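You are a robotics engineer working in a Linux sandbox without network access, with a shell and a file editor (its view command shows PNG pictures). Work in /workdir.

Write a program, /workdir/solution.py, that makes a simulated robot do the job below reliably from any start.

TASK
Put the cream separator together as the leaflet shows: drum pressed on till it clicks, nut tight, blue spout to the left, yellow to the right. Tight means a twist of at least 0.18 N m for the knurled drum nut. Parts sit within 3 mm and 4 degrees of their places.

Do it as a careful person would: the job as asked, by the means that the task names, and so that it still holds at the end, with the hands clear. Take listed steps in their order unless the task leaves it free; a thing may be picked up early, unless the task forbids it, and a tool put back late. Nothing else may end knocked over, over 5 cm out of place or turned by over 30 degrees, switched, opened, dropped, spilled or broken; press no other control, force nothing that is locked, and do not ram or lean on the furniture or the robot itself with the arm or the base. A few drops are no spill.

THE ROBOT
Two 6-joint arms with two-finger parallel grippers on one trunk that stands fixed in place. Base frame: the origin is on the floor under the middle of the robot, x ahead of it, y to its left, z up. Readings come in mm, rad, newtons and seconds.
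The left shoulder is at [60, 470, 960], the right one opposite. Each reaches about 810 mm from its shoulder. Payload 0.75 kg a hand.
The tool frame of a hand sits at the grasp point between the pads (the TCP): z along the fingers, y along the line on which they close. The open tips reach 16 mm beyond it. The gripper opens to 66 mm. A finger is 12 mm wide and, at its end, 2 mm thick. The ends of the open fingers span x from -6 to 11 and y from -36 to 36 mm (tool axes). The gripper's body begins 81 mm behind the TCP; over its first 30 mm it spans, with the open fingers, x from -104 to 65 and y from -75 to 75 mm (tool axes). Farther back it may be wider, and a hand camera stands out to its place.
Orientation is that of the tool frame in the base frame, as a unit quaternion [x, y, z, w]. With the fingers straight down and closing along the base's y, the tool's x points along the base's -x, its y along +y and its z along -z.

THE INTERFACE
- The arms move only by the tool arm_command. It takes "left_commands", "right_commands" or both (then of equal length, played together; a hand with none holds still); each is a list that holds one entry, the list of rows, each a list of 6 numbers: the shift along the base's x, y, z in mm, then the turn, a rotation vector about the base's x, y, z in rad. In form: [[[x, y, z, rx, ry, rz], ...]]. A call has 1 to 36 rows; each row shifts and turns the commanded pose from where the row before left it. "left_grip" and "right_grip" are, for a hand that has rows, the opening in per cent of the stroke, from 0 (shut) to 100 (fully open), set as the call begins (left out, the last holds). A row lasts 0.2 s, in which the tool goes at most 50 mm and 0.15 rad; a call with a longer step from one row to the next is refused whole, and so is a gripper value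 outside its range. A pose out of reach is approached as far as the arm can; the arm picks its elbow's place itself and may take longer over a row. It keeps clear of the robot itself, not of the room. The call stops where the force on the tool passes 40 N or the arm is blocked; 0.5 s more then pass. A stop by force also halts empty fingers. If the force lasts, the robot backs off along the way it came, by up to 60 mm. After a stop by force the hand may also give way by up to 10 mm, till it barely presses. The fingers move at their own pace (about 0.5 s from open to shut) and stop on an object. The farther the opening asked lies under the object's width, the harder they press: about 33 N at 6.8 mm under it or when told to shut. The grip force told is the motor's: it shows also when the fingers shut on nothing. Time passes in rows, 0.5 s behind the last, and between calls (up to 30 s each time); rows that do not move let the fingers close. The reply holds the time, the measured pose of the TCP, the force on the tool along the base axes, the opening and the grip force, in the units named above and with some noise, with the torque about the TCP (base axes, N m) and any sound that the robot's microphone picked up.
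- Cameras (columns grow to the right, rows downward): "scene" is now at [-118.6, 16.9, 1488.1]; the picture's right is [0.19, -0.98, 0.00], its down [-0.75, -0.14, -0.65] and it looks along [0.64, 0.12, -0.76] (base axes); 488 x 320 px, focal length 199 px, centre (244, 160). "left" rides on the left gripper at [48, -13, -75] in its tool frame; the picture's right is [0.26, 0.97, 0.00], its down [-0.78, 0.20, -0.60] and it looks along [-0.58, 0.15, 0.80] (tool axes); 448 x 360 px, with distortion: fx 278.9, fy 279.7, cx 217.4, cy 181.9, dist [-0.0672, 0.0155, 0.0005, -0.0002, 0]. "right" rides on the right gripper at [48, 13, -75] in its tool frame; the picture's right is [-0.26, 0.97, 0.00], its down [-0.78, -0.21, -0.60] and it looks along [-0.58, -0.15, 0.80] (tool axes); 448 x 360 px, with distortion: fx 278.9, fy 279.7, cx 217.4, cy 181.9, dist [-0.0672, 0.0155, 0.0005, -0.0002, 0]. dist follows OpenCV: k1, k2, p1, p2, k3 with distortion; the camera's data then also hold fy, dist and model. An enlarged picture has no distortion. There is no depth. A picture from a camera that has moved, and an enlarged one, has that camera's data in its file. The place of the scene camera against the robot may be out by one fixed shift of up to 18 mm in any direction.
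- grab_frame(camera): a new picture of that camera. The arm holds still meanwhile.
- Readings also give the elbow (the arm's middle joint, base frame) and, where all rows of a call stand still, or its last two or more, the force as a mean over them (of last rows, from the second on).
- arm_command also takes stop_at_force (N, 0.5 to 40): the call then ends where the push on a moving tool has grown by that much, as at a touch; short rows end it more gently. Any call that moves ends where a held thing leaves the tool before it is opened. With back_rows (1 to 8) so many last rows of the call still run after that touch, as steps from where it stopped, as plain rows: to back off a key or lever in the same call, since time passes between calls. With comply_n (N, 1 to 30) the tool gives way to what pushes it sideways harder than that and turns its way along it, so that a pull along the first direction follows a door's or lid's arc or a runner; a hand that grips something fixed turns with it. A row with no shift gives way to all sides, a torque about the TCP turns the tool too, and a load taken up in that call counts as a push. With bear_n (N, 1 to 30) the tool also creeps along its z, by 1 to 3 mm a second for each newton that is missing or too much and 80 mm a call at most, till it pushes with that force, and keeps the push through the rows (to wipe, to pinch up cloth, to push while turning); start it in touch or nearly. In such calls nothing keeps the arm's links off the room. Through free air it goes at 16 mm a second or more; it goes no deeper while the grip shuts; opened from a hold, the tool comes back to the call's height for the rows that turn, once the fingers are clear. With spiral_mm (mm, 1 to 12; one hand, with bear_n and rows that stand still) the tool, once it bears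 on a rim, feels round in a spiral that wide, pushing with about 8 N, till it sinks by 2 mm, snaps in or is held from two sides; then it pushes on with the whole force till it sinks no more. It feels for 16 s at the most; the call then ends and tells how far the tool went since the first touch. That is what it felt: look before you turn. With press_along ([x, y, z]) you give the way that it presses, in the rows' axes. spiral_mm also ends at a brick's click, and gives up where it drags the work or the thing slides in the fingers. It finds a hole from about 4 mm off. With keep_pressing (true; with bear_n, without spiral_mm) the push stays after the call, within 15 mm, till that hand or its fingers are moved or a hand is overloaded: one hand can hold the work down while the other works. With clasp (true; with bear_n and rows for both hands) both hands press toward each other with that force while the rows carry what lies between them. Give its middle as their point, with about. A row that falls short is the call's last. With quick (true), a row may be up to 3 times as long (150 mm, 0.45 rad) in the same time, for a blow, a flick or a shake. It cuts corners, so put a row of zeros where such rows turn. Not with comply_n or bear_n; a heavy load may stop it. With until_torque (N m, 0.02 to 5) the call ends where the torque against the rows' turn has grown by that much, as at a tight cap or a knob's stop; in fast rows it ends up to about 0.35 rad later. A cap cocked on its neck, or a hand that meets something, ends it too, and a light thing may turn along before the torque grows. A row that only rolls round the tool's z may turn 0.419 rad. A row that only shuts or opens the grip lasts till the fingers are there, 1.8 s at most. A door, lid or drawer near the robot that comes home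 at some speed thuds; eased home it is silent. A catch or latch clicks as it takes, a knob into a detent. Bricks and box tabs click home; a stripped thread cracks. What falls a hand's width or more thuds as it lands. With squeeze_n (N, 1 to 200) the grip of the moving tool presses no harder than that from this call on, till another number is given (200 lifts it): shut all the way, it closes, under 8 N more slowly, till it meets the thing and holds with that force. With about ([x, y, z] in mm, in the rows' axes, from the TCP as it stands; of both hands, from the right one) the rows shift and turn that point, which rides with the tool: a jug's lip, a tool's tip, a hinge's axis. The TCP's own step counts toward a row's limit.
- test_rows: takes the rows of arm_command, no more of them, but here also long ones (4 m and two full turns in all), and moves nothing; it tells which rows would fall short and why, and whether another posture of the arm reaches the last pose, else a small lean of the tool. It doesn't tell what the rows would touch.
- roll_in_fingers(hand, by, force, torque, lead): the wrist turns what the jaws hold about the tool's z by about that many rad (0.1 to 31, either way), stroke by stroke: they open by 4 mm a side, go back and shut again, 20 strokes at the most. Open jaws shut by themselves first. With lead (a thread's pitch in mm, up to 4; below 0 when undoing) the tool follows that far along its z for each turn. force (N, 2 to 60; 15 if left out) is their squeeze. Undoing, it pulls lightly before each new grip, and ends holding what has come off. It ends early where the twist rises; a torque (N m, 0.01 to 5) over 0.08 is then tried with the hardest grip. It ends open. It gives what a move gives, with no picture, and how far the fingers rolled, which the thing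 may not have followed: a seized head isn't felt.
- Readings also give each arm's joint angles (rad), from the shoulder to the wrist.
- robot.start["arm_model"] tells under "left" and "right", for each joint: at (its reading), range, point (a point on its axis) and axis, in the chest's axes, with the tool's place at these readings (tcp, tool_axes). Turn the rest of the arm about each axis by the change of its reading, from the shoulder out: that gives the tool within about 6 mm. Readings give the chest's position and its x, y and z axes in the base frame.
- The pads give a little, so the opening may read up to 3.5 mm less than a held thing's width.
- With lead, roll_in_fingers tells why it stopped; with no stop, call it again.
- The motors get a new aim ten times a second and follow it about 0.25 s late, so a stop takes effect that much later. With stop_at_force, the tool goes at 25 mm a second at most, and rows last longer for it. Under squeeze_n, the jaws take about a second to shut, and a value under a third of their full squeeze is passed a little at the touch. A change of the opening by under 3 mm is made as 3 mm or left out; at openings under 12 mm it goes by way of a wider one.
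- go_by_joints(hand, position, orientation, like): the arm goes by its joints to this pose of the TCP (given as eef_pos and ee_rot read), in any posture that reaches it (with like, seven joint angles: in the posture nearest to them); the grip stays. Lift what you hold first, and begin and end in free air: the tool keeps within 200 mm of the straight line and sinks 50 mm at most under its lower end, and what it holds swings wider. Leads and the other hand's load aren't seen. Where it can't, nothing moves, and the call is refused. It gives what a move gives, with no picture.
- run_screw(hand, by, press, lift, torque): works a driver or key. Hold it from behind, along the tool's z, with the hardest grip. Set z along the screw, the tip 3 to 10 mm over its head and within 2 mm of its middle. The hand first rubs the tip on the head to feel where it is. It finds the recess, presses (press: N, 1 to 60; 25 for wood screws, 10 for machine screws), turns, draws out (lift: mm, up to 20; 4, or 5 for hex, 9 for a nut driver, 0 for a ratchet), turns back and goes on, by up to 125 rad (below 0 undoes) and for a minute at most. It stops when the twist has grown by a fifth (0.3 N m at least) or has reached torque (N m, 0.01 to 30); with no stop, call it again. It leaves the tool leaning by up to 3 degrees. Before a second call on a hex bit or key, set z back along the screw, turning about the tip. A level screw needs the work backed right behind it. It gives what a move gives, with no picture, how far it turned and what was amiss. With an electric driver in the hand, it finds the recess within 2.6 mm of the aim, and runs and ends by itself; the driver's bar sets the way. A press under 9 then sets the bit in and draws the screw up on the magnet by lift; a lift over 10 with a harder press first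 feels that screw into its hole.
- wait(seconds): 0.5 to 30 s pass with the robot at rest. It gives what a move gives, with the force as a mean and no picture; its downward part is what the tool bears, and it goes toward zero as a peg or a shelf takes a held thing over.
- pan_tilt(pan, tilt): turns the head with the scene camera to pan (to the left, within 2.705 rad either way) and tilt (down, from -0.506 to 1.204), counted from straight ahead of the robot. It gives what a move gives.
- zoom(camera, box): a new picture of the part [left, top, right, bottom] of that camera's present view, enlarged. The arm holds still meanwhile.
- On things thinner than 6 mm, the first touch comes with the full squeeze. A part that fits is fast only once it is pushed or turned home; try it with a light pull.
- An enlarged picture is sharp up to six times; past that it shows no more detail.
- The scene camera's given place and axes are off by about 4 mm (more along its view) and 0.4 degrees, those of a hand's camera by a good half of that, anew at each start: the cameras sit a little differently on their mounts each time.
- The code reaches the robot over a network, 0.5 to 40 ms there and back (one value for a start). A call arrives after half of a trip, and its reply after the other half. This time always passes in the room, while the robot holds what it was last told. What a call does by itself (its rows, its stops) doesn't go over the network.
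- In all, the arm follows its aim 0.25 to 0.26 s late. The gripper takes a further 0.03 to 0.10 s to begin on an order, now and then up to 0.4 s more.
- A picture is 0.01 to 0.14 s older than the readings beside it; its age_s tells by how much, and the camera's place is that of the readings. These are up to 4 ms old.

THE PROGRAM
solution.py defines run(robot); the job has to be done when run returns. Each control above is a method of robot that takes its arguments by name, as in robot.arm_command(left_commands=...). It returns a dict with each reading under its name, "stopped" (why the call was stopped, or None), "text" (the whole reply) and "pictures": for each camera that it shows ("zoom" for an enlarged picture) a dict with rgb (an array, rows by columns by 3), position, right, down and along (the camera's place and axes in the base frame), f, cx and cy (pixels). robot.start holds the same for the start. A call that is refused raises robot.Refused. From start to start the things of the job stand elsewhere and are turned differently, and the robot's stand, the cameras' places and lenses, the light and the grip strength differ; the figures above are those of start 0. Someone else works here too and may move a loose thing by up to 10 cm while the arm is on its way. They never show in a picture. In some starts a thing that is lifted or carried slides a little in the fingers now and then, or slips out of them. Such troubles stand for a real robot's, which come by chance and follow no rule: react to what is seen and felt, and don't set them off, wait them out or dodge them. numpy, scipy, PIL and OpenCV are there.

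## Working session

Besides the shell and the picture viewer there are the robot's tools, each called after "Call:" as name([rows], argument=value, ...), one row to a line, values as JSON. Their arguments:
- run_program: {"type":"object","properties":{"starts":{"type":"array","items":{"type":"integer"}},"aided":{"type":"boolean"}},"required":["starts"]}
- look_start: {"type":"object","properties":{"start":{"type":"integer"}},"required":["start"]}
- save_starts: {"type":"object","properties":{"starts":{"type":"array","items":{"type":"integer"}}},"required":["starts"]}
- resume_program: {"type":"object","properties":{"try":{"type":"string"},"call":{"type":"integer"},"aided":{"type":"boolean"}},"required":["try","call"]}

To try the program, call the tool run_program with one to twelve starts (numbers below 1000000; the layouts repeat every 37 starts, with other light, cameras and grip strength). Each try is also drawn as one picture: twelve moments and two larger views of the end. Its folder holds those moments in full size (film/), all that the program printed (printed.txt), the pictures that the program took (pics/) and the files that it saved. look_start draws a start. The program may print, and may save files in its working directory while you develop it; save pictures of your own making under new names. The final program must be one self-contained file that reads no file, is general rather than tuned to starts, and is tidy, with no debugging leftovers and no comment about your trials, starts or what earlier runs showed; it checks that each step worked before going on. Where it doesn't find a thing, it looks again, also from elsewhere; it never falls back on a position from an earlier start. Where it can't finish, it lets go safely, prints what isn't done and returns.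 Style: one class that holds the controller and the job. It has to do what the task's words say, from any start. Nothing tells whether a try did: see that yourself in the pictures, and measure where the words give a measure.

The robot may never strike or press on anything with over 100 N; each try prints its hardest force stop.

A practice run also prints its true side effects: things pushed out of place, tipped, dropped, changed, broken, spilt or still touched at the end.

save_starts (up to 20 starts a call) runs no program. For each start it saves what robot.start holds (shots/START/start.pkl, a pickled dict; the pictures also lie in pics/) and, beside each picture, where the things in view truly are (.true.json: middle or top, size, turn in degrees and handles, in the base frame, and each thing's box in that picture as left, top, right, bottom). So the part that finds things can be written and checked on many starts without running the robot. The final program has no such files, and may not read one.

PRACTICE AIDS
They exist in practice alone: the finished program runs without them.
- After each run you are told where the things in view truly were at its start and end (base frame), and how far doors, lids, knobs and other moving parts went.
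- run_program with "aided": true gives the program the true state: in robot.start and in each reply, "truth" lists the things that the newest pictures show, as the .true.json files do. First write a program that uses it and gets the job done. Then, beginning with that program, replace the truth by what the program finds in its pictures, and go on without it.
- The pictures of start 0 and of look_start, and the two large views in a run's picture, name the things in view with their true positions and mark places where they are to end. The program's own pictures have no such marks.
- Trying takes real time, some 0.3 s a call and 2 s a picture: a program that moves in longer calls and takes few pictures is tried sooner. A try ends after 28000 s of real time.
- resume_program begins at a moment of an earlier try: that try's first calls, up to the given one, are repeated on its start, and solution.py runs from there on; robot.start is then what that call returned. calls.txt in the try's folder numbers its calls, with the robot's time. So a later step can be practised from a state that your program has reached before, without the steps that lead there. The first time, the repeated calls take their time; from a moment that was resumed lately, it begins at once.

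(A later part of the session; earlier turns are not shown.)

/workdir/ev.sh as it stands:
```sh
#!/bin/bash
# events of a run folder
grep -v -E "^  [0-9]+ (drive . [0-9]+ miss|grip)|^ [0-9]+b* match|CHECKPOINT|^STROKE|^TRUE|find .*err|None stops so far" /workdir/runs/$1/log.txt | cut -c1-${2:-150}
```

Call:
run_program(starts=[96,105,108,120,84,86,88,90,91,93,98,99], aided=true)

```text
start 96: the program ran to its end; ended at 1116 s after 958 calls; force stops 0; side effects: none; picture: runs/044_start96/film.png
truly, at the start (base frame, mm): dividing cone middle [482.0, 167.0, 775.0], turned -45.0 degrees; drum cover middle [318.0, -92.0, 780.0], turned 82.0 degrees; skim milk spout middle [555.0, -215.0, 774.0], turned 0.0 degrees; cream spout middle [342.0, -285.0, 774.0], turned 16.0 degrees; float chamber middle [339.0, 188.0, 779.0], turned -3.0 degrees; milk float middle [337.0, 404.0, 769.0], turned 27.0 degrees; separator bowl middle [610.0, 342.0, 800.0], turned -12.0 degrees; milk stopper middle [652.0, 24.0, 802.0], turned 83.0 degrees; separator drum middle [309.0, 55.0, 792.0], turned 104.0 degrees; knurled drum nut middle [410.0, -135.0, 764.0], turned 74.0 degrees; separator motor middle [515.0, 25.0, 820.0], turned -90.0 degrees; dairy board middle [465.0, 25.0, 764.0], turned -90.0 degrees
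truly, at the end (base frame, mm): skim milk spout middle [513.0, 66.0, 886.0], turned -180.0 degrees; cream spout middle [512.0, -8.0, 912.0], turned 0.0 degrees; float chamber middle [513.0, 26.0, 943.0], turned 68.0 degrees; separator bowl middle [513.0, 26.0, 1000.0], turned -11.0 degrees; milk stopper middle [513.0, 26.0, 1018.0], turned 91.0 degrees; scrap tray middle [435.0, 695.0, 764.0], turned -90.0 degrees
The separator is put together.

start 105: the program ran to its end; ended at 1022 s after 946 calls; force stops 0; side effects: none; picture: runs/044_start105/film.png
truly, at the start (base frame, mm): dividing cone middle [302.0, -73.0, 775.0], turned 95.0 degrees; drum cover middle [306.0, -155.0, 780.0], turned 146.0 degrees; skim milk spout middle [555.0, -265.0, 774.0], turned 0.0 degrees; cream spout middle [373.0, -337.0, 774.0], turned -140.0 degrees; float chamber middle [385.0, 149.0, 779.0], turned 10.0 degrees; milk float middle [289.0, 313.0, 767.0], turned -79.0 degrees; separator bowl middle [601.0, 294.0, 800.0], turned -103.0 degrees; milk stopper middle [643.0, -84.0, 802.0], turned 25.0 degrees; separator drum middle [337.0, 32.0, 792.0], turned 167.0 degrees; knurled drum nut middle [452.0, -174.0, 764.0], turned -137.0 degrees; separator motor middle [515.0, -25.0, 820.0], turned -90.0 degrees; dairy board middle [465.0, -25.0, 764.0], turned -90.0 degrees
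truly, at the end (base frame, mm): skim milk spout middle [514.0, 15.0, 886.0], turned -180.0 degrees; cream spout middle [515.0, -59.0, 912.0], turned 0.0 degrees; float chamber middle [515.0, -25.0, 943.0], turned 1.0 degrees; separator bowl middle [515.0, -25.0, 1000.0], turned 179.0 degrees; milk stopper middle [515.0, -25.0, 1018.0], turned 89.0 degrees; scrap tray middle [435.0, 645.0, 764.0], turned -90.0 degrees; brass thumb nut middle [340.0, 780.0, 758.0], turned -90.0 degrees
The separator is put together.

start 108: the program ran to its end; ended at 1062 s after 907 calls; force stops 0; side effects: none; picture: runs/044_start108/film.png
truly, at the start (base frame, mm): dividing cone middle [311.0, -157.0, 775.0], turned 96.0 degrees; drum cover middle [302.0, -236.0, 780.0], turned 167.0 degrees; skim milk spout middle [555.0, -315.0, 774.0], turned 0.0 degrees; cream spout middle [364.0, -406.0, 774.0], turned 32.0 degrees; float chamber middle [321.0, 147.0, 779.0], turned -28.0 degrees; milk float middle [288.0, 281.0, 766.0], turned -140.0 degrees; separator bowl middle [551.0, 160.0, 800.0], turned -97.0 degrees; milk stopper middle [642.0, -44.0, 802.0], turned 153.0 degrees; separator drum middle [350.0, -25.0, 792.0], turned -90.0 degrees; knurled drum nut middle [378.0, -256.0, 764.0], turned 48.0 degrees; separator motor middle [515.0, -75.0, 820.0], turned -90.0 degrees; dairy board middle [465.0, -75.0, 764.0], turned -90.0 degrees
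truly, at the end (base frame, mm): skim milk spout middle [517.0, -36.0, 886.0], turned 179.0 degrees; cream spout middle [515.0, -110.0, 912.0], turned -1.0 degrees; float chamber middle [516.0, -77.0, 943.0], turned -38.0 degrees; separator bowl middle [516.0, -77.0, 1000.0], turned -40.0 degrees; milk stopper middle [516.0, -76.0, 1018.0], turned -90.0 degrees; scrap tray middle [435.0, 595.0, 764.0], turned -90.0 degrees; brass thumb nut middle [340.0, 730.0, 758.0], turned -90.0 degrees
The separator is put together.

start 120: the program ran to its end; ended at 1159 s after 1040 calls; force stops 0; side effects: none; picture: runs/044_start120/film.png
truly, at the start (base frame, mm): dividing cone middle [284.0, -60.0, 772.0], turned -18.0 degrees; drum cover middle [381.0, -154.0, 780.0], turned -106.0 degrees; skim milk spout middle [553.0, -310.0, 774.0], turned -1.0 degrees; cream spout middle [365.0, -312.0, 774.0], turned 179.0 degrees; float chamber middle [370.0, 147.0, 779.0], turned -90.0 degrees; milk float middle [290.0, 296.0, 767.0], turned -52.0 degrees; separator bowl middle [530.0, 273.0, 800.0], turned -90.0 degrees; milk stopper middle [578.0, 142.0, 810.0], turned -56.0 degrees; separator drum middle [350.0, 25.0, 792.0], turned -90.0 degrees; knurled drum nut middle [447.0, -138.0, 764.0], turned 100.0 degrees; separator motor middle [515.0, -25.0, 820.0], turned -90.0 degrees; dairy board middle [465.0, -25.0, 764.0], turned -90.0 degrees
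truly, at the end (base frame, mm): skim milk spout middle [516.0, 13.0, 886.0], turned 180.0 degrees; cream spout middle [516.0, -59.0, 912.0], turned 0.0 degrees; float chamber middle [517.0, -26.0, 943.0], turned -109.0 degrees; separator bowl middle [517.0, -26.0, 1000.0], turned -62.0 degrees; milk stopper middle [516.0, -25.0, 1018.0], turned -90.0 degrees; scrap tray middle [435.0, 645.0, 764.0], turned -90.0 degrees; brass thumb nut middle [340.0, 780.0, 758.0], turned -90.0 degrees
The separator is put together.

start 84: the program ran to its end; ended at 1160 s after 1060 calls; force stops 0; side effects: none; picture: runs/044_start84/film.png
truly, at the start (base frame, mm): dividing cone middle [350.0, -62.0, 775.0], turned -90.0 degrees; drum cover middle [374.0, -140.0, 780.0], turned -171.0 degrees; skim milk spout middle [555.0, -265.0, 774.0], turned 0.0 degrees; cream spout middle [390.0, -312.0, 774.0], turned 180.0 degrees; float chamber middle [329.0, 162.0, 779.0], turned -85.0 degrees; milk float middle [340.0, 367.0, 769.0], turned -27.0 degrees; separator bowl middle [530.0, 273.0, 800.0], turned -90.0 degrees; milk stopper middle [579.0, -132.0, 810.0], turned -154.0 degrees; separator drum middle [301.0, 25.0, 792.0], turned 102.0 degrees; knurled drum nut middle [450.0, -173.0, 764.0], turned -157.0 degrees; separator motor middle [515.0, -25.0, 820.0], turned -90.0 degrees; dairy board middle [465.0, -25.0, 764.0], turned -90.0 degrees
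truly, at the end (base frame, mm): skim milk spout middle [516.0, 15.0, 886.0], turned -180.0 degrees; cream spout middle [517.0, -57.0, 912.0], turned 1.0 degrees; float chamber middle [516.0, -25.0, 943.0], turned -123.0 degrees; separator bowl middle [516.0, -26.0, 1000.0], turned 164.0 degrees; milk stopper middle [516.0, -26.0, 1018.0], turned 91.0 degrees; scrap tray middle [435.0, 645.0, 764.0], turned -90.0 degrees; brass thumb nut middle [340.0, 780.0, 758.0], turned -90.0 degrees
The separator is put together.

start 86: the program ran to its end; ended at 1108 s after 810 calls; force stops 0; side effects: sep chamber on the floor; sep float on the floor; picture: runs/044_start86/film.png
truly, at the start (base frame, mm): dividing cone middle [364.0, -125.0, 775.0], turned -97.0 degrees; drum cover middle [492.0, 123.0, 780.0], turned 102.0 degrees; skim milk spout middle [555.0, -265.0, 774.0], turned 0.0 degrees; cream spout middle [356.0, -306.0, 774.0], turned 23.0 degrees; float chamber middle [370.0, 147.0, 779.0], turned -90.0 degrees; milk float middle [364.0, 330.0, 769.0], turned -17.0 degrees; separator bowl middle [530.0, 273.0, 800.0], turned -90.0 degrees; milk stopper middle [570.0, 94.0, 810.0], turned 56.0 degrees; separator drum middle [321.0, 17.0, 792.0], turned 16.0 degrees; knurled drum nut middle [440.0, -150.0, 764.0], turned -90.0 degrees; separator motor middle [515.0, -25.0, 820.0], turned -90.0 degrees; dairy board middle [465.0, -25.0, 764.0], turned -90.0 degrees
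truly, at the end (base frame, mm): drum cover middle [515.0, -24.0, 898.0], turned 32.0 degrees; skim milk spout middle [514.0, 16.0, 886.0], turned 179.0 degrees; cream spout middle [512.0, -57.0, 912.0], turned -1.0 degrees; separator bowl middle [530.0, 274.0, 800.0], turned -90.0 degrees; milk stopper middle [570.0, 95.0, 810.0], turned 56.0 degrees; separator drum middle [515.0, -24.0, 899.0], turned -5.0 degrees; knurled drum nut middle [515.0, -24.0, 926.0], turned -131.0 degrees; scrap tray middle [435.0, 645.0, 764.0], turned -90.0 degrees; brass thumb nut middle [340.0, 780.0, 758.0], turned -90.0 degrees
Not done: the float was not found. Still loose: float, bowl, stopper.

start 88: the program ran to its end; ended at 1058 s after 929 calls; force stops 0; side effects: none; picture: runs/044_start88/film.png
truly, at the start (base frame, mm): dividing cone middle [350.0, -62.0, 775.0], turned -90.0 degrees; drum cover middle [332.0, -148.0, 780.0], turned -21.0 degrees; skim milk spout middle [555.0, -265.0, 774.0], turned 0.0 degrees; cream spout middle [387.0, -323.0, 774.0], turned -27.0 degrees; float chamber middle [370.0, 147.0, 779.0], turned -90.0 degrees; milk float middle [385.0, 289.0, 769.0], turned 160.0 degrees; separator bowl middle [637.0, 217.0, 799.0], turned -140.0 degrees; milk stopper middle [652.0, 38.0, 802.0], turned -167.0 degrees; separator drum middle [317.0, 15.0, 792.0], turned -176.0 degrees; knurled drum nut middle [412.0, -179.0, 764.0], turned -74.0 degrees; separator motor middle [515.0, -25.0, 820.0], turned -90.0 degrees; dairy board middle [465.0, -25.0, 764.0], turned -90.0 degrees
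truly, at the end (base frame, mm): skim milk spout middle [504.0, 15.0, 886.0], turned -164.0 degrees; cream spout middle [514.0, -57.0, 912.0], turned 0.0 degrees; float chamber middle [515.0, -24.0, 943.0], turned -152.0 degrees; separator bowl middle [515.0, -25.0, 1000.0], turned 170.0 degrees; milk stopper middle [514.0, -24.0, 1018.0], turned -90.0 degrees; scrap tray middle [435.0, 645.0, 764.0], turned -90.0 degrees; brass thumb nut middle [340.0, 780.0, 758.0], turned -90.0 degrees
The separator is put together.

start 90: the program ran to its end; ended at 1204 s after 1012 calls; force stops 0; side effects: none; picture: runs/044_start90/film.png
truly, at the start (base frame, mm): dividing cone middle [421.0, -62.0, 775.0], turned -130.0 degrees; drum cover middle [553.0, -59.0, 780.0], turned 96.0 degrees; skim milk spout middle [598.0, -216.0, 774.0], turned -2.0 degrees; cream spout middle [440.0, -212.0, 774.0], turned 180.0 degrees; float chamber middle [420.0, 247.0, 779.0], turned -90.0 degrees; milk float middle [429.0, 349.0, 769.0], turned 164.0 degrees; separator bowl middle [585.0, 387.0, 800.0], turned -180.0 degrees; milk stopper middle [670.0, -4.0, 810.0], turned -107.0 degrees; separator drum middle [362.0, 116.0, 792.0], turned -158.0 degrees; knurled drum nut middle [490.0, -50.0, 764.0], turned -90.0 degrees; separator motor middle [565.0, 75.0, 820.0], turned -90.0 degrees; dairy board middle [515.0, 75.0, 764.0], turned -90.0 degrees
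truly, at the end (base frame, mm): skim milk spout middle [566.0, 115.0, 886.0], turned 180.0 degrees; cream spout middle [565.0, 42.0, 912.0], turned 0.0 degrees; float chamber middle [564.0, 75.0, 943.0], turned -159.0 degrees; separator bowl middle [564.0, 75.0, 1000.0], turned -171.0 degrees; milk stopper middle [564.0, 76.0, 1018.0], turned -89.0 degrees
The separator is put together.

start 91: the program ran to its end; ended at 1048 s after 905 calls; force stops 0; side effects: none; picture: runs/044_start91/film.png
truly, at the start (base frame, mm): dividing cone middle [350.0, 38.0, 775.0], turned -90.0 degrees; drum cover middle [350.0, -48.0, 780.0], turned -90.0 degrees; skim milk spout middle [555.0, -165.0, 774.0], turned 0.0 degrees; cream spout middle [362.0, -193.0, 774.0], turned -65.0 degrees; float chamber middle [361.0, 299.0, 779.0], turned -164.0 degrees; milk float middle [351.0, 415.0, 769.0], turned 95.0 degrees; separator bowl middle [625.0, 361.0, 800.0], turned -90.0 degrees; milk stopper middle [704.0, 273.0, 759.0], turned -68.0 degrees; separator drum middle [312.0, 134.0, 792.0], turned -84.0 degrees; knurled drum nut middle [454.0, -36.0, 764.0], turned -112.0 degrees; separator motor middle [515.0, 75.0, 820.0], turned -90.0 degrees; dairy board middle [465.0, 75.0, 764.0], turned -90.0 degrees
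truly, at the end (base frame, mm): skim milk spout middle [512.0, 116.0, 886.0], turned 180.0 degrees; cream spout middle [513.0, 42.0, 912.0], turned 0.0 degrees; float chamber middle [513.0, 74.0, 943.0], turned -113.0 degrees; separator bowl middle [513.0, 75.0, 1000.0], turned -140.0 degrees; milk stopper middle [513.0, 75.0, 1018.0], turned -89.0 degrees; scrap tray middle [435.0, 745.0, 764.0], turned -90.0 degrees
The separator is put together.

start 93: the program ran to its end; ended at 1287 s after 1080 calls; force stops 0; side effects: none; picture: runs/044_start93/film.png
truly, at the start (base frame, mm): dividing cone middle [508.0, 207.0, 775.0], turned 49.0 degrees; drum cover middle [363.0, -40.0, 780.0], turned -98.0 degrees; skim milk spout middle [593.0, -159.0, 774.0], turned -172.0 degrees; cream spout middle [440.0, -212.0, 774.0], turned 180.0 degrees; float chamber middle [385.0, 230.0, 779.0], turned -91.0 degrees; milk float middle [447.0, 463.0, 769.0], turned -93.0 degrees; separator bowl middle [580.0, 373.0, 800.0], turned -90.0 degrees; milk stopper middle [661.0, 227.0, 810.0], turned -27.0 degrees; separator drum middle [351.0, 91.0, 792.0], turned 9.0 degrees; knurled drum nut middle [468.0, -57.0, 764.0], turned 108.0 degrees; separator motor middle [565.0, 75.0, 820.0], turned -90.0 degrees; dairy board middle [515.0, 75.0, 764.0], turned -90.0 degrees
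truly, at the end (base frame, mm): skim milk spout middle [564.0, 116.0, 886.0], turned 179.0 degrees; cream spout middle [563.0, 43.0, 912.0], turned 0.0 degrees; float chamber middle [563.0, 76.0, 943.0], turned -162.0 degrees; separator bowl middle [563.0, 76.0, 1000.0], turned -160.0 degrees; milk stopper middle [563.0, 76.0, 1018.0], turned -91.0 degrees
The separator is put together.

start 98: the program ran to its end; ended at 1119 s after 955 calls; force stops 0; side effects: none; picture: runs/044_start98/film.png
truly, at the start (base frame, mm): dividing cone middle [350.0, -12.0, 775.0], turned -90.0 degrees; drum cover middle [305.0, -103.0, 780.0], turned 140.0 degrees; skim milk spout middle [555.0, -215.0, 774.0], turned 0.0 degrees; cream spout middle [393.0, -262.0, 774.0], turned -8.0 degrees; float chamber middle [332.0, 202.0, 779.0], turned 7.0 degrees; milk float middle [320.0, 347.0, 769.0], turned 97.0 degrees; separator bowl middle [612.0, 339.0, 800.0], turned -43.0 degrees; milk stopper middle [595.0, 144.0, 810.0], turned -103.0 degrees; separator drum middle [350.0, 75.0, 792.0], turned -90.0 degrees; knurled drum nut middle [455.0, -115.0, 764.0], turned 16.0 degrees; separator motor middle [515.0, 25.0, 820.0], turned -90.0 degrees; dairy board middle [465.0, 25.0, 764.0], turned -90.0 degrees
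truly, at the end (base frame, mm): skim milk spout middle [516.0, 67.0, 886.0], turned 180.0 degrees; cream spout middle [515.0, -6.0, 912.0], turned 0.0 degrees; float chamber middle [513.0, 27.0, 943.0], turned -72.0 degrees; separator bowl middle [514.0, 28.0, 1000.0], turned -44.0 degrees; milk stopper middle [514.0, 27.0, 1018.0], turned -89.0 degrees; scrap tray middle [435.0, 695.0, 764.0], turned -90.0 degrees
The separator is put together.

start 99: the program ran to its end; ended at 621 s after 484 calls; force stops 0; side effects: none; picture: runs/044_start99/film.png
truly, at the start (base frame, mm): dividing cone middle [350.0, -162.0, 775.0], turned -90.0 degrees; drum cover middle [350.0, -248.0, 780.0], turned -90.0 degrees; skim milk spout middle [555.0, -365.0, 774.0], turned 0.0 degrees; cream spout middle [351.0, -416.0, 774.0], turned -20.0 degrees; float chamber middle [370.0, 47.0, 779.0], turned -90.0 degrees; milk float middle [321.0, 171.0, 769.0], turned 133.0 degrees; separator bowl middle [530.0, 173.0, 800.0], turned -90.0 degrees; milk stopper middle [483.0, 43.0, 767.0], turned -94.0 degrees; separator drum middle [350.0, -75.0, 792.0], turned -90.0 degrees; knurled drum nut middle [440.0, -250.0, 764.0], turned -90.0 degrees; separator motor middle [515.0, -125.0, 820.0], turned -90.0 degrees; dairy board middle [465.0, -125.0, 764.0], turned -90.0 degrees
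truly, at the end (base frame, mm): drum cover middle [514.0, -125.0, 898.0], turned -81.0 degrees; skim milk spout middle [555.0, -366.0, 774.0], turned 0.0 degrees; cream spout middle [351.0, -416.0, 774.0], turned -20.0 degrees; float chamber middle [370.0, 47.0, 779.0], turned -90.0 degrees; milk float middle [321.0, 171.0, 769.0], turned 133.0 degrees; separator bowl middle [530.0, 173.0, 800.0], turned -90.0 degrees; milk stopper middle [483.0, 42.0, 767.0], turned -94.0 degrees; separator drum middle [514.0, -125.0, 899.0], turned -104.0 degrees; knurled drum nut middle [520.0, -122.0, 934.0], turned -162.0 degrees; scrap tray middle [435.0, 545.0, 764.0], turned -90.0 degrees; brass thumb nut middle [340.0, 680.0, 758.0], turned -90.0 degrees; roller guard middle [340.0, 768.0, 754.0], turned -90.0 degrees
Not done: the nut could not be made tight. Still loose: blue spout, yellow spout, chamber, float, bowl, stopper.
```

```bash
cd /workdir; for s in 86 88 99; do echo == $s; ./ev.sh 044_start$s 190 | tail -42; done
```

```text
== 86
 10 find leaflet 6.4 3s (215.4 -222.2 -6.9 tilt 30.4 -0.9 yaw -1.5) 
PLAN stopper left w12 tilt 55->55 final True cost 12.3 4.2s
PLAN drum right w14 tilt 22->23 final True cost 0.7 0.1s
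   !66 arm_command None heard: snap
 66 PRESS True
TRANSFER drum True [0.07 0.37 0.11 0.  ]
PLAN cone left w22 tilt 37->38 final True cost 0.9 0.0s
TRANSFER cone True [0.24 0.4  0.19 0.  ]
PLAN cover left w35 tilt 37->38 final True cost 1.5 0.1s
TRANSFER cover True [0.75 0.45 0.19 0.  ]
PLAN nut right w29 tilt 30->30 final True cost 1.1 0.1s
TRANSFER nut True [0.25 0.16 0.65 0.  ]
HEADING 0.0
PLAN stopper left w12 tilt 55->55 final True cost 13.6 3.8s
PLAN blue spout right w3 tilt 0->0 final False cost 8.9 0.8s
TRANSFER blue spout True 
PLAN blue spout right w3 tilt 22->23 final True cost 0.6 0.1s
TRANSFER blue spout True [0.58 0.15 0.05 0.2 ]
PLAN yellow spout right w50 tilt 30->30 final True cost 1.7 0.2s
TRANSFER yellow spout True [0.17 0.22 0.32 0.15]
PLAN chamber right w3 tilt 30->30 final True cost 0.6 0.1s
TRANSFER chamber True [0.4  0.67 0.24 0.  ]
PLAN float left w43 tilt 45->45 final True cost 2.5 0.1s
TRANSFER float False 
 759 ASTRAY ['float'] []
 767 ASTRAY ['float'] []
 767 find float 0.0 14s  
 770 find float 0.0 8s  
 773 find float 0.0 7s  
 776 find float 0.0 14s  
PLAN float None
 788 find float 0.0 7s  
 791 find float 0.0 7s  
   !792 arm_command None heard: thud, thud, thud
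 794 find float 0.0 10s  
 797 find float 0.0 6s  
 800 find float 0.0 7s  
 803 find float 0.0 9s  
 806 find float 0.0 8s  
 809 find float 0.0 9s  
 810 SEARCH_FOR False
END calls 810 real 2443s sim 1104s cpu 176s {'grab_frame': (50, 26), 'arm_command': (415, 1926), 'zoom': (334, 174), 'pan_tilt': (1, 1), 'wait': (10, 9)}
== 88
 10 find leaflet 6.4 8s (178.3 -259.4 -6.9 tilt 30.3 -1.1 yaw -2.7) 
PLAN stopper None
PLAN stopper left w44 tilt 50->50 final False cost 17.6 2.3s
TRANSFER stopper True 
PLAN drum right w14 tilt 30->30 final True cost 0.7 0.1s
   !99 arm_command None heard: snap
 99 PRESS True
TRANSFER drum True [0.19 0.49 0.07 0.  ]
PLAN cone right w22 tilt 30->30 final True cost 1.1 0.1s
TRANSFER cone True [0.49 0.73 0.72 0.  ]
PLAN cover left w35 tilt 38->38 final True cost 0.9 0.1s
TRANSFER cover True [0.05 0.41 0.3  0.  ]
PLAN nut right w29 tilt 30->30 final True cost 1.3 0.1s
TRANSFER nut True [0.25 0.38 0.45 0.  ]
HEADING 0.0
PLAN stopper right w44 tilt 60->60 final True cost 3.1 0.5s
PLAN blue spout right w3 tilt 8->8 final False cost 9.0 0.5s
TRANSFER blue spout True 
PLAN blue spout right w3 tilt 23->23 final True cost 0.7 0.1s
TRANSFER blue spout True [0.28 0.07 0.07 0.07]
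 589 ASTRAY ['chamber'] [('cha', np.float64(0.01), 282)]
 597 ASTRAY ['chamber'] [('cha', np.float64(0.02), 282)]
PLAN yellow spout right w50 tilt 30->30 final True cost 2.2 0.1s
TRANSFER yellow spout True [0.4  0.38 0.33 2.87]
PLAN yellow spout right w50 tilt 30->30 final True cost 0.4 0.2s
TRANSFER yellow spout True [0.1  0.29 0.17 0.33]
PLAN chamber left w3 tilt 38->38 final True cost 1.4 0.1s
TRANSFER chamber True [0.79 0.39 0.29 0.  ]
PLAN float left w43 tilt 37->38 final True cost 6.8 0.1s
TRANSFER float True [0.3  0.31 0.25 0.  ]
PLAN bowl left w4 tilt 31->38 final True cost 0.9 0.1s
TRANSFER bowl True [0.71 0.41 0.07 0.  ]
PLAN stopper right w44 tilt 60->60 final True cost 3.1 0.4s
  route right True 2.8s
 897 PRESS True
TRANSFER stopper True [0.22 1.38 0.08 0.  ]
INSPECT []
EST blu[-0.1  0.7]179.3 yel[-0.4  1.3]-0.3 cha[0.  1.2] flo[ 0.5 -0. ] bow[-0.4  0.3] sto[0.8 0.7]89.9
TRU blu[-11.   0.]-164/886 yel[-1.  1.]0/912 cha[0. 1.]-152/943 flo[0. 0.]-111/949 bow[0. 0.]170/1000 sto[-1.  1.]-90/1018 motor [515.0, -25.0] -90.0
END calls 929 real 2283s sim 1055s cpu 107s {'zoom': (379, 175), 'grab_frame': (86, 53), 'arm_command': (448, 1809), 'wait': (15, 18), 'pan_tilt': (1, 1)}
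== 99
 10 find leaflet 4.7 3s (191.0 -276.9 -6.9 tilt 29.6 6.4 yaw 12.9) 
PLAN stopper None
PLAN stopper left w12 tilt 11->80 final False cost 20.6 2.9s
 34 APPROACH False
TRANSFER stopper False 
PLAN drum right w14 tilt 7->8 final True cost 0.0 0.1s
   !75 arm_command None heard: snap
 75 PRESS True
TRANSFER drum True [0.1  0.29 0.09 0.  ]
PLAN cone right w22 tilt 7->8 final True cost 0.2 0.0s
TRANSFER cone True [0.53 0.05 0.83 0.  ]
PLAN cover right w35 tilt 7->8 final True cost 0.3 0.1s
TRANSFER cover True [0.45 0.49 0.19 0.  ]
PLAN nut right w29 tilt 8->8 final True cost 0.1 0.1s
TRANSFER nut True [0.21 0.18 0.57 0.  ]
END calls 484 real 994s sim 616s cpu 65s {'pan_tilt': (1, 1), 'zoom': (234, 101), 'wait': (6, 9), 'grab_frame': (21, 12), 'arm_command': (222, 732)}
```

```bash
cd /workdir; awk '/PLAN float left/{f=1} f' runs/044_start86/log.txt | head -90 | cut -c1-220
```

```text
PLAN float left w43 tilt 45->45 final True cost 2.5 0.1s
CHECKPOINT flo695 call 696
  697 drive r 3 miss [0.2 1.3 0.4|0.0 -0.4 0.4] F [3 0 2] w26.5 
  698 grip l 57 -> 56.7 f0.1
  699 drive l 6 miss [1.1 0.0 -0.5|-0.3 0.4 0.7] F [2 0 2] w56.7 
 0700 match float q0.92 L:flo92/281 (-151.4 354.7 0.7 tilt 0.1 -0.0) err[-0.4 -0.3  1.2] tt0
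  701 drive l 4 miss [0.2 -0.8 -0.4|-0.2 0.3 0.6] F [ 1 -1  2] w56.7 
 0702 match float q0.94 L:flo94/294 (-151.4 354.8 0.7 tilt 0.0 -0.0) err[-0.4 -0.2  1.2] tt0
  703 drive l 3 miss [-0.0 -1.3 -0.2|-0.2 0.2 0.1] F [ 1 -2  1] w56.7 
 0704 match float q0.96 L:flo96/294 (-151.3 354.7 0.7 tilt 0.0 -0.0) err[-0.2 -0.3  1.2] tt0
  705 drive l 1 miss [-0.5 -0.2 -0.5|-0.1 0.3 0.1] F [ 2 -2 -2] w56.7 
  706 grip l 0 -> 41.1 f33.1
  707 drive l 2 miss [0.0 0.1 -1.3|0.2 -0.1 0.0] F [ 4 -3 -4] w41.1 
 0708 match float q0.96 L:flo96/208 (-149.8 355.6 14.0 tilt -0.5 -0.4) err[ 0.1 -0.5  0.6] tt1
  709 drive l 19 miss [0.0 2.1 -0.4|0.6 -0.1 0.2] F [-8  7 -2] w41.1 
  710 grip r 66 -> 66.0 f0.1
  711 drive r 3 miss [-1.5 -0.8 2.1|0.1 0.0 0.2] F [-9 -3 -1] w66.0 
 0716 match float q0.73 S:sto33,flo83/45 L:flo57/190 R:flo90/151 S:sto42,flo73/31 R:bow42,flo75/65 (1.8 3.2 198.3 tilt -0.3 -0.8) err[ 0.7 -0.   0.8] tt1
  717 drive l 1 miss [-0.1 1.0 -6.1|0.6 -0.1 0.3] F [ 4 -4  1] w41.1 
  718 drive l 1 miss [-1.3 0.2 -1.9|0.4 -0.0 -0.2] F [-5  4 -3] w41.1 
  719 drive l 1 miss [0.3 -1.0 2.1|-0.2 -0.1 0.1] F [-1  1 -1] w41.1 
 0724 match float q0.71 S:sto32,flo84/45 L:cha49,flo49/188 R:flo90/152 S:sto44,flo78/30 R:flo75/67 (0.5 -0.9 199.7 tilt -0.3 0.1) err[0.4 0.1 0.3] tt1
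  725 drive l 2 miss [-0.1 -0.2 -0.8|0.0 -0.1 0.5] F [ 1 -1  1] w41.1 
 0730 match float q0.87 S:sto31,flo86/45 L:flo87/202 R:flo93/118 S:sto44,flo77/30 R:flo80/52 (-0.2 -0.1 188.4 tilt -0.2 0.1) err[ 0.8 -0.1 -0. ] tt0
  731 drive l 2 miss [-0.5 1.4 0.5|0.3 0.2 -0.1] F [-3  1  4] w41.1 {'push': 2, 'learn': False}
 0736 match float q0.92 S:sto35,flo83/31 L:flo92/154 R:flo94/101 S:sto45,flo88/22 R:flo91/45 (-0.6 1.2 180.3 tilt 0.2 -0.0) err[0.4 0.2 0.8] tt0
  737 drive l 1 miss [0.9 1.5 0.5|0.4 -0.2 0.1] F [-8  6 -1] w41.1 {'learn': False}
  738 drive l 1 miss [1.3 1.1 0.8|0.1 -0.3 0.2] F [-2  2  0] w41.1 
  739 drive l 1 miss [-0.6 0.4 0.6|0.1 0.2 0.1] F [-6  6 -1] w41.1 
  740 drive l 1 miss [1.1 -0.3 0.4|-0.1 -0.2 0.0] F [-2  3  0] w41.1 
  741 drive l 1 miss [0.9 0.2 0.0|0.2 -0.0 0.1] F [ 6 -6 -1] w41.1 
  742 grip l 57 -> 56.9 f0.1
  743 drive l 6 miss [-0.3 0.4 -4.0|0.2 0.4 -0.0] F [ 9 -8 -1] w57.2 
 0748 match float q0.19 S:sto34,cha13,flo21/86 L:cha2,flo15/235 R:cha15,flo23/159 S:sto46,cha15,flo21/64 R:cha17,flo23/70 (1.0 0.2 180.4 tilt -0.0 -0.2) err[ 14.  -30.8 -32. ] tt0
 0748b match float q0.18 S:sto34,cha13,flo11/96 L:cha3,flo19/249 R:cha13,flo20/161 S:sto46,cha15,flo16/70 R:cha16,flo23/72 (1.1 0.2 180.4 tilt -0.0 -0.2) err[ 14.  -30.8 -32. ] tt0
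 0753 match float q0.19 S:sto33,cha11,flo18/87 L:cha1,flo15/237 R:cha14,flo21/160 S:sto45,cha15,flo12/63 R:cha17,flo32/70 (-0.8 -0.3 180.0 tilt 0.0 0.0) err[ 12.2 -31.3 -32.5] tt0
 0753b match float q0.17 S:sto33,cha11,flo13/95 L:cha3,flo15/260 R:cha15,flo16/157 S:sto45,cha15,flo22/70 R:cha18,flo25/70 (-0.8 -0.3 180.0 tilt 0.0 0.0) err[ 12.2 -31.3 -32.5] tt0
 0753bb match float q0.18 S:sto33,cha11,flo14/95 L:cha4,flo16/259 R:cha15,flo22/157 S:sto45,cha15,flo23/69 R:cha17,flo23/68 (-0.8 -0.3 180.0 tilt 0.0 0.0) err[ 12.2 -31.3 -32.5] tt0
TRANSFER float False 
TRUE float [-13.   31.  212.5] yaw -179.0 tilt 0 foot [213. 236.] motor [515.0, -24.0, 820.0] -90.0
 759 ASTRAY ['float'] []
  760 drive l 3 miss [-0.3 -1.2 0.1|-0.0 0.4 -0.2] F [2 0 2] w57.2 
  761 drive r 3 miss [0.1 -0.7 1.0|-0.3 -0.2 0.1] F [ 2 -1  2] w66.0 
 767 ASTRAY ['float'] []
 767 find float 0.0 14s  
  768 grip l 66 -> 65.8 f0.1
  769 drive l 3 miss [0.1 0.7 0.9|0.0 0.5 -0.1] F [-6  6 -3] w65.8 
 0770 match motor q0.12 L:mot12/81,boa21,hol3,sto0,blu35,blu30,cha20 (0.0 0.0 0.0 tilt -0.0 -0.0) err[ 0.  -0.   0.2] tt0
 770 find float 0.0 8s  
  771 drive l 3 miss [0.2 -2.1 -0.8|-0.2 -0.0 -0.4] F [3 0 3] w65.8 
  772 drive r 3 miss [-0.4 -0.1 0.9|-0.1 0.0 -0.5] F [-4 -5 -1] w66.0 
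 0773 match motor q0.90 R:mot90/90,cha16 (0.0 0.0 0.0 tilt -0.0 -0.0) err[ 0.  -0.   0.2] tt0
 773 find float 0.0 7s  
  774 drive r 3 miss [0.7 0.1 1.1|-0.2 -0.3 0.4] F [2 0 2] w66.0 
  775 drive l 3 miss [1.3 1.4 -0.1|0.1 0.1 0.2] F [1 0 1] w65.8 
 0776 match motor q0.86 L:mot86/23,boa31 (0.0 0.0 0.0 tilt -0.0 -0.0) err[ 0.  -0.   0.2] tt0
 776 find float 0.0 14s  
  777 drive l 3 miss [-0.9 -0.7 -1.6|-0.1 0.3 -0.3] F [ 0 -1 -4] w65.8 
  778 drive r 3 miss [-1.0 -1.0 -0.1|0.3 0.2 0.0] F [-5 -6 -2] w66.0 
 0779 match motor q0.91 R:mot91/73,cha50 (0.0 0.0 0.0 tilt -0.0 -0.0) err[ 0.  -0.   0.2] tt0
 779 find float 1.0 14s (40.7 144.1 0.1 tilt 0.0 -0.0) err[ 283.7 -389.9 -314.4] tt28
  780 drive r 3 miss [0.3 -0.0 0.8|-0.1 0.0 0.0] F [4 0 1] w66.0 
PLAN float None
  787 drive l 3 miss [1.2 -0.2 1.3|0.0 0.0 0.4] F [-6  6 -2] w65.8 
 0788 match motor q0.04 L:mot4/79,boa21,hol0,sto0,blu11,blu0,yel35,cha16,flo0 (0.0 0.0 0.0 tilt -0.0 -0.0) err[ 0.  -0.   0.2] tt0
 788 find float 0.0 7s  
  789 drive l 3 miss [0.5 -1.2 -1.1|0.0 0.1 -0.3] F [3 0 1] w65.8 
  790 drive r 3 miss [-0.5 -0.3 -1.0|-0.3 -0.0 -0.3] F [-5 -6 -1] w66.0 
 0791 match motor q0.87 R:mot87/89,cha19 (0.0 0.0 0.0 tilt -0.0 -0.0) err[ 0.  -0.   0.2] tt0
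 791 find float 0.0 7s  
   !792 arm_command None heard: thud, thud, thud
  792 drive r 3 miss [0.3 0.0 0.6|0.2 -0.1 0.2] F [3 0 2] w66.0 
  793 drive l 3 miss [1.2 1.3 0.7|-0.1 0.1 0.3] F [1 0 2] w66.0 
 0794 match motor q0.83 L:mot83/22,blu25 (0.0 0.0 0.0 tilt -0.0 -0.0) err[ 0.  -0.   0.2] tt0
 794 find float 0.0 10s  
  795 drive l 3 miss [-0.9 -0.8 -0.8|0.1 -0.1 -0.4] F [ 1  0 -3] w66.0 
  796 drive r 3 miss [-0.1 0.6 0.1|0.4 0.2 0.1] F [-4 -7 -3] w66.0 
 0797 match motor q0.89 R:mot89/68,cha48 (0.0 0.0 0.0 tilt -0.0 -0.0) err[ 0.  -0.   0.2] tt0
 797 find float 0.0 6s  
  798 drive r 3 miss [0.2 -0.5 0.7|-0.1 0.3 -0.1] F [3 0 3] w66.0 
  799 drive l 3 miss [0.8 -0.3 2.2|0.1 -0.2 0.5] F [-3  9 -1] w66.0 
 0800 match motor q0.97 L:mot97/36 (0.0 0.0 0.0 tilt -0.0 -0.0) err[ 0.  -0.   0.2] tt0
 800 find float 0.0 7s  
  801 drive l 3 miss [-0.2 -0.9 -0.3|-0.0 -0.3 -0.3] F [ 3 -1  3] w66.0 
  802 drive r 3 miss [0.6 -1.1 0.2|-0.2 0.2 -0.2] F [-1  0  2] w66.0 
 0803 match motor q0.91 R:mot91/36,cha18 (0.0 0.0 0.0 tilt -0.0 -0.0) err[ 0.  -0.   0.2] tt0
 803 find float 0.0 9s  
  804 drive r 3 miss [-0.2 1.1 -0.3|0.1 0.1 0.2] F [ 1  0 -2] w66.0 
  805 drive l 3 miss [0.2 0.6 0.5|0.2 0.2 -0.1] F [-3  5 -1] w66.0 
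 0806 match motor q0.89 L:mot89/42 (0.0 0.0 0.0 tilt -0.0 -0.0) err[ 0.  -0.   0.2] tt0
```

```bash
cd /workdir; awk '/PLAN nut right/{f=1} f' runs/044_start99/log.txt | head -130 | cut -c1-220
```

```text
PLAN nut right w29 tilt 8->8 final True cost 0.1 0.1s
CHECKPOINT nut203 call 204
  205 drive l 3 miss [0.5 1.2 -0.8|0.1 0.0 0.1] F [2 0 2] w66.0 
  206 grip r 46 -> 46.0 f0.0
  207 drive r 12 miss [1.0 1.2 2.4|-0.1 -0.4 0.2] F [0 1 1] w46.0 
 0208 match nut q0.73 R:nut73/215 (-75.6 -125.2 0.2 tilt 0.1 -0.2) err[-0.6 -0.2  0.2] tt0
  209 drive r 4 miss [1.2 0.5 2.0|0.2 -0.4 -0.0] F [-1  0  2] w46.0 
 0210 match nut q0.77 R:nut77/234 (-75.7 -125.3 0.2 tilt 0.1 -0.2) err[-0.6 -0.3  0.2] tt0
  211 drive r 3 miss [-0.5 -0.5 0.4|-0.1 0.1 -0.1] F [-5 -3  2] w46.0 
 0212 match nut q0.80 R:nut80/249 (-75.6 -125.3 0.1 tilt 0.1 -0.2) err[-0.6 -0.3  0.1] tt0
  213 drive r 1 miss [0.4 0.3 0.1|0.0 -0.0 -0.1] F [-2 -1  2] w46.0 
  214 grip r 0 -> 27.9 f32.9
  215 drive r 2 miss [-1.3 -0.8 -1.3|-0.2 0.1 -0.1] F [-1  0 -4] w27.9 
 0216 match nut q0.84 R:nut84/168 (-76.8 -126.2 13.3 tilt 1.3 0.7) err[-0.7 -0.1  0.3] tt0
  217 drive r 20 miss [-0.3 1.0 3.5|0.5 0.1 0.3] F [9 6 1] w27.9 
  218 drive l 3 miss [0.1 -2.0 1.1|-0.1 -0.0 0.4] F [-6  4  0] w66.0 
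  219 drive r 2 miss [-0.2 -0.3 -2.2|0.0 0.0 0.1] F [3 2 2] w27.9 
  220 drive r 1 miss [-1.1 -0.7 -1.8|-0.1 0.3 0.1] F [-8 -6 -3] w27.9 
  221 drive r 1 miss [0.9 0.5 -1.4|0.1 -0.2 0.1] F [-4 -3 -2] w27.9 
  222 drive r 1 miss [0.1 -0.2 0.2|0.0 0.0 0.1] F [ 5  3 -1] w27.9 
 0227 match nut q0.76 S:nut81/17 L:blu49,dru45,nut64/38 R:dru43,nut78/166 S:sto14,nut85/14 L:nut69/20 (0.1 0.4 181.2 tilt -0.7 0.4) err[0.  0.5 0.2] tt1
  228 drive r 2 miss [-0.5 1.2 0.8|-0.2 0.0 0.1] F [-2  0  5] w27.6 {'push': 4, 'learn': False}
 0233 match nut q0.79 S:nut83/17 L:dru50,nut68/39 R:nut82/164 S:sto17,nut87/14 L:nut69/20 (0.1 0.2 173.2 tilt 0.2 0.7) err[0.1 0.3 0.2] tt0
  234 drive r 1 miss [-0.6 1.2 0.2|-0.1 -0.1 0.4] F [9 8 1] w27.4 {'learn': False}
  235 grip r 46 -> 46.4 f0.1
  236 drive r 6 miss [-0.8 0.8 0.1|0.2 0.1 0.1] F [ 0 -1 -2] w46.4 
 0241 match nut q0.72 S:nut85/55 L:nut70/123 R:mot47,nut70/215 S:sto20,nut83/44 L:nut62/65 (0.3 0.1 172.9 tilt 0.6 -0.0) err[ 0.3  0.1 -0.1] tt0
TRANSFER nut True [0.21 0.18 0.57 0.  ]
TRUE nut [  0.   0. 173.] yaw -90.0 tilt 0 foot [173. 185.] motor [514.0, -124.0, 820.0] -90.0
CHECKPOINT tighten call 242
  243 drive l 3 miss [-1.6 0.4 -0.6|0.2 0.2 0.2] F [2 2 2] w66.0 
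  244 drive r 3 miss [1.4 1.3 2.9|-0.3 -0.2 0.5] F [3 0 3] w46.4 
 0251 match nut q0.86 S:nut86/55 (0.5 0.1 172.8 tilt 0.6 -0.0) err[ 0.6  0.1 -0.2] tt0
  252 drive l 3 miss [-0.8 -0.5 0.7|-0.1 0.4 -0.0] F [-7  7  0] w66.0 
 0253 match motor q0.47 L:mot47/158 (0.0 0.0 0.0 tilt 0.0 0.0) err[0.  0.  0.2] tt0
  254 drive l 3 miss [0.3 -0.4 1.4|-0.2 0.2 0.2] F [0 0 1] w66.0 
  255 drive l 2 miss [-0.1 0.4 2.1|-0.1 0.3 0.0] F [-4  4 10] w66.0 {'push': 7.333333333333333, 'learn': False}
  256 drive l 1 miss [0.1 0.1 2.0|-0.3 0.3 -0.1] F [ 2 -1 21] w65.9 {'push': 22.0, 'learn': False}
  257 drive r 3 miss [0.5 -3.2 0.0|-0.2 -0.0 -0.4] F [-7 -3 -2] w46.4 
 0258 match nut q0.50 R:dru38,nut50/129 (0.5 0.0 172.8 tilt 0.5 0.1) err[ 0.5  0.1 -0.2] tt0
  259 drive r 6 miss [1.9 -3.3 -0.7|-0.0 -0.0 -0.6] F [-5 -3  0] w46.4 
  260 drive r 4 miss [-0.9 -0.3 0.2|0.2 0.0 -0.0] F [-8 -3 -1] w46.4 
  261 drive r 3 miss [2.8 -0.4 0.8|0.2 -0.3 0.2] F [ 8  2 -1] w46.4 
  262 drive r 3 miss [0.8 0.8 1.8|0.1 -0.2 -0.1] F [8 2 0] w46.4 
  263 drive r 3 miss [1.2 0.5 0.2|-0.0 -0.1 0.1] F [ 7  2 -1] w46.4 
  264 drive r 11 miss [0.1 -2.5 -0.1|-0.1 -0.3 0.1] F [-11  -5   0] w46.4 
 0265 match nut q0.69 R:dru40,cov39,nut69/133 (0.6 0.1 172.6 tilt 0.5 0.2) err[ 0.6  0.1 -0.4] tt0
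  266 drive r 1 miss [-1.1 -2.0 -0.3|0.2 0.0 -0.1] F [-9 -4  0] w46.4 
  267 drive r 1 miss [-1.0 -2.0 -0.7|-0.1 0.1 0.0] F [-12  -5  -1] w46.4 
  268 drive r 1 miss [-1.3 -1.2 -0.8|-0.0 0.1 0.1] F [-9 -4 -1] w46.4 
  269 drive r 1 miss [-1.7 -0.6 -0.5|0.1 0.3 0.1] F [-7 -3 -1] w46.4 
  270 drive r 1 miss [-1.0 -0.4 -3.3|-0.3 0.9 -0.2] F [-11  -6  -2] w46.4 
  271 drive r 1 miss [1.2 0.2 -0.0|0.1 -0.3 0.1] F [ 3  2 -1] w46.4 
  272 grip r 0 -> 14.8 f0.0
  273 grip r 46 -> 45.8 f0.1
STROKE ((0, 14), 8, 0) None h172.6 rel 0 z937 motor [514.0, -124.0] -90 helper [ 1  0 20] [-11.3  37.5 130.9]
  274 drive r 8 miss [0.2 2.7 -1.7|0.2 0.4 0.1] F [8 2 0] w45.8 
  275 drive r 6 miss [-0.9 3.2 -2.5|-0.1 0.6 -0.2] F [7 3 0] w45.8 
  276 drive l 6 miss [0.7 1.1 0.0|0.1 0.4 -0.4] F [3 1 2] w66.0 
  277 drive r 3 miss [2.3 1.5 3.4|-0.0 0.1 -0.6] F [ 3 -1  3] w45.8 
 0284 match nut q0.87 S:nut87/55 (0.7 -0.0 172.6 tilt 0.5 0.2) err[ 0.7  0.  -0.4] tt0
  285 drive l 3 miss [-1.5 -0.2 0.5|-0.0 0.0 0.2] F [-7  7  0] w66.0 
 0286 match motor q0.50 L:mot50/165 (0.0 0.0 0.0 tilt 0.0 0.0) err[0.  0.  0.2] tt0
  287 drive l 3 miss [0.6 0.2 1.7|-0.2 -0.1 -0.1] F [ 0 -2  1] w66.0 
  288 drive l 2 miss [-0.1 0.9 2.8|-0.2 0.2 0.2] F [-3  4 10] w65.9 {'push': 7.333333333333333, 'learn': False}
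  289 drive l 1 miss [-0.1 0.8 2.7|-0.2 0.1 0.1] F [ 1  2 21] w65.9 {'push': 22.0, 'learn': False}
  290 drive r 3 miss [0.6 -3.0 0.8|0.1 0.4 -0.3] F [-6 -3  0] w45.8 
 0291 match nut q0.62 R:mot45,dru37,nut62/119 (0.6 -0.0 172.9 tilt 0.5 0.3) err[ 0.7  0.  -0.1] tt0
  292 drive r 7 miss [1.5 -1.4 -0.3|-0.1 0.0 -0.1] F [-5 -4  0] w45.8 
  293 drive r 5 miss [-0.8 1.1 -0.6|-0.0 0.1 0.2] F [-8 -2  0] w45.8 
  294 drive r 3 miss [1.8 -1.1 -0.2|0.0 -0.2 0.1] F [ 7  3 -1] w45.8 
  295 drive r 3 miss [0.9 1.2 0.0|0.1 0.1 -0.0] F [6 3 0] w45.8 
  296 drive r 3 miss [0.5 0.2 -0.3|0.4 0.3 -0.1] F [ 8  2 -1] w45.8 
  297 drive r 11 miss [-0.3 -1.4 0.8|-0.2 -0.3 -0.2] F [-11  -5  -1] w45.8 
 0298 match nut q0.66 R:dru37,nut66/114 (0.6 -0.0 173.1 tilt 0.5 0.3) err[0.6 0.  0.1] tt0
  299 drive r 1 miss [-2.0 -0.8 0.1|-0.0 0.0 0.0] F [-11  -5  -1] w45.8 
  300 drive r 1 miss [-1.7 -0.3 -1.9|-0.0 0.6 0.0] F [-13  -4  -1] w45.8 
  301 drive r 1 miss [-1.0 -0.5 -2.6|-0.3 0.4 -0.0] F [-11  -4   0] w45.8 
  302 drive r 1 miss [0.2 -0.1 -0.4|-0.2 -0.0 -0.1] F [-12  -4   0] w45.8 
  303 grip r 0 -> 28.3 f8.8
  304 drive r 15 miss [2.7 2.7 -1.8|0.8 0.6 0.1] F [ 7  3 -3] w28.3 {'push': 0, 'learn': False}
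  305 grip r 46 -> 46.3 f0.0
STROKE ((0, 15), 8, 0) 0.11 h173.1 rel 290 z934 motor [514.0, -124.0] -90 helper [-1  2 20] [-11.4  38.2 131.6]
  306 drive r 16 miss [-0.8 -0.5 -0.7|-0.1 0.1 -0.2] F [-12  -5  -1] w46.3 
 0307 match nut q0.08 R:boa9,bow42,dru22,nut8/116 (0.6 -0.0 173.1 tilt 0.6 0.3) err[-5.4 -2.   3.1] tt42
 0310 match nut q0.10 S:sto16,dru47,nut15/46 L:nut7/100 R:boa9,bow41,dru27,nut10/116 (0.6 -0.0 173.1 tilt 0.5 0.3) err[-5.4 -2.   3.1] tt42
STROKE ((0, 15), 8, 0) None h173.1 rel 289 z934 motor [514.0, -124.0] -90 helper [-1  2 21] [-11.3  38.8 131.5]
  311 drive r 9 miss [2.6 2.5 0.1|0.3 0.5 0.2] F [ 7  3 -1] w46.3 
  312 drive r 6 miss [1.4 3.6 0.6|0.2 0.2 0.2] F [7 2 1] w46.3 
  313 drive l 6 miss [0.4 -0.5 -1.5|0.2 0.2 -0.1] F [2 0 2] w66.0 
  314 drive r 3 miss [2.5 1.0 2.1|0.4 -0.1 -0.2] F [ 3 -1  2] w46.3 
 0321 match nut q0.20 S:nut20/55 (0.6 -0.0 173.1 tilt 0.5 0.3) err[-5.4 -2.   3.1] tt42
  322 drive l 3 miss [0.3 -0.4 1.2|-0.3 -0.2 0.2] F [-5  6  0] w66.0 
 0323 match motor q0.48 L:mot48/157,nut9 (0.0 0.0 0.0 tilt 0.0 0.0) err[0.  0.  0.2] tt0
  324 drive l 3 miss [2.3 0.1 2.1|-0.2 -0.3 0.4] F [1 0 2] w66.0 
  325 drive l 1 miss [0.1 0.4 0.9|-0.1 0.3 -0.0] F [ 3 -3  2] w66.0 
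  326 drive l 2 miss [-0.6 1.1 2.7|-0.1 0.5 -0.1] F [-3  4 10] w66.0 {'push': 7.333333333333333, 'learn': False}
  327 drive l 1 miss [-0.3 0.9 2.5|-0.2 0.4 -0.1] F [-1  2 18] w66.0 {'push': 22.0, 'learn': False}
  328 drive r 3 miss [-0.2 1.0 -0.5|-0.2 0.5 -0.2] F [-6 -2  0] w46.3 
 0329 match nut q0.08 R:mot46,dru43,nut8/124 (0.6 -0.0 173.1 tilt 0.5 0.3) err[-5.4 -2.   3. ] tt42
 0332 match nut q0.10 S:sto12,nut18/55 L:nut8/100 R:mot36,bow46,nut9/125 (0.6 -0.0 173.1 tilt 0.5 0.3) err[-5.4 -2.   3.1] tt42
  333 drive r 6 miss [-0.6 2.0 -0.9|0.1 0.2 -0.0] F [-2  0 -3] w46.3 
  334 drive l 6 miss [0.2 -0.9 0.3|-0.0 0.5 -0.1] F [2 0 2] w66.0 
  335 drive r 3 miss [0.9 0.9 1.2|0.1 0.0 0.3] F [3 1 3] w46.3 
 0342 match nut q0.20 S:nut20/55 (0.6 -0.0 173.1 tilt 0.6 0.3) err[-5.3 -2.   3.1] tt42
  343 drive l 3 miss [0.8 1.3 0.6|-0.0 0.1 0.0] F [-7  7  1] w66.0 
 0344 match motor q0.50 L:mot50/160,nut10 (0.0 0.0 0.0 tilt 0.0 0.0) err[0.  0.  0.2] tt0
  345 drive l 3 miss [1.3 0.7 1.0|-0.1 -0.1 0.5] F [0 0 2] w66.0 
  346 drive l 1 miss [-0.4 0.2 -0.7|-0.0 0.2 0.1] F [-7  6  0] w66.0 
  347 drive l 2 miss [0.1 0.3 2.3|-0.5 0.4 -0.2] F [ 2  0 12] w66.0 {'push': 7.333333333333333, 'learn': False}
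  348 drive l 1 miss [0.1 0.2 2.3|-0.4 0.4 -0.1] F [ 0  2 18] w65.9 {'push': 22.0, 'learn': False}
  349 drive r 3 miss [0.8 -0.3 1.0|-0.0 -0.2 -0.5] F [-5 -3  0] w46.3 
 0350 match nut q0.10 R:mot46,bow49,dru0,nut10/121 (0.6 -0.0 173.1 tilt 0.6 0.3) err[-5.3 -2.   3.1] tt42
 0353 match nut q0.09 S:sto8,nut13/55 L:nut6/102 R:mot21,bow31,dru28,cov31,nut10/124 (0.6 -0.0 173.1 tilt 0.6 0.3) err[-5.3 -2.   3. ] tt42
  354 drive r 6 miss [-0.6 -0.6 -0.5|0.2 0.3 0.1] F [ 0  1 -3] w46.3 
  355 drive l 6 miss [0.5 0.2 0.9|-0.0 0.4 -0.2] F [4 1 2] w66.0 
  356 drive r 3 miss [0.1 -0.9 1.0|-0.0 -0.1 0.0] F [3 0 3] w46.3 
 0363 match nut q0.17 S:nut17/55 (0.6 -0.0 173.1 tilt 0.6 0.3) err[-5.3 -2.   3.1] tt42
  364 drive l 3 miss [0.7 1.4 0.0|-0.2 -0.1 0.2] F [-6  6  1] w66.0 
 0365 match motor q0.48 L:mot48/166,nut4 (0.0 0.0 0.0 tilt 0.0 0.0) err[0.  0.  0.2] tt0
  366 drive l 3 miss [2.0 0.8 0.9|-0.2 -0.2 0.4] F [0 0 1] w66.0 
  367 drive l 1 miss [0.9 0.9 0.8|0.2 -0.1 -0.1] F [-3  3  1] w66.0 
  368 drive l 1 miss [0.7 0.9 -1.4|-0.0 -0.1 0.1] F [ 2 -2 -1] w66.0 
  369 drive l 2 miss [0.3 1.0 2.7|0.0 0.2 -0.2] F [ 0  2 10] w65.8 {'push': 7.333333333333333, 'learn': False}
  370 drive l 1 miss [0.4 0.9 2.6|-0.0 0.2 -0.1] F [-5  7 20] w65.8 {'push': 22.0, 'learn': False}
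  371 drive r 3 miss [0.2 -0.2 0.6|-0.1 0.1 -0.1] F [-6 -2  0] w46.3 
 0372 match nut q0.08 R:mot48,nut8/122 (0.6 -0.0 173.1 tilt 0.6 0.3) err[-5.3 -2.   3.1] tt42
 0375 match nut q0.10 S:sto16,nut9/55 L:nut9/102 R:mot25,bow38,dru34,nut12/124 (0.6 -0.0 173.1 tilt 0.6 0.3) err[-5.3 -2.   3.1] tt42
  376 drive r 6 miss [0.2 0.6 -1.8|0.1 0.4 0.1] F [-2  1 -3] w46.3 
  377 drive l 6 miss [-0.0 0.5 1.2|-0.0 0.4 -0.3] F [2 1 2] w66.0 
```

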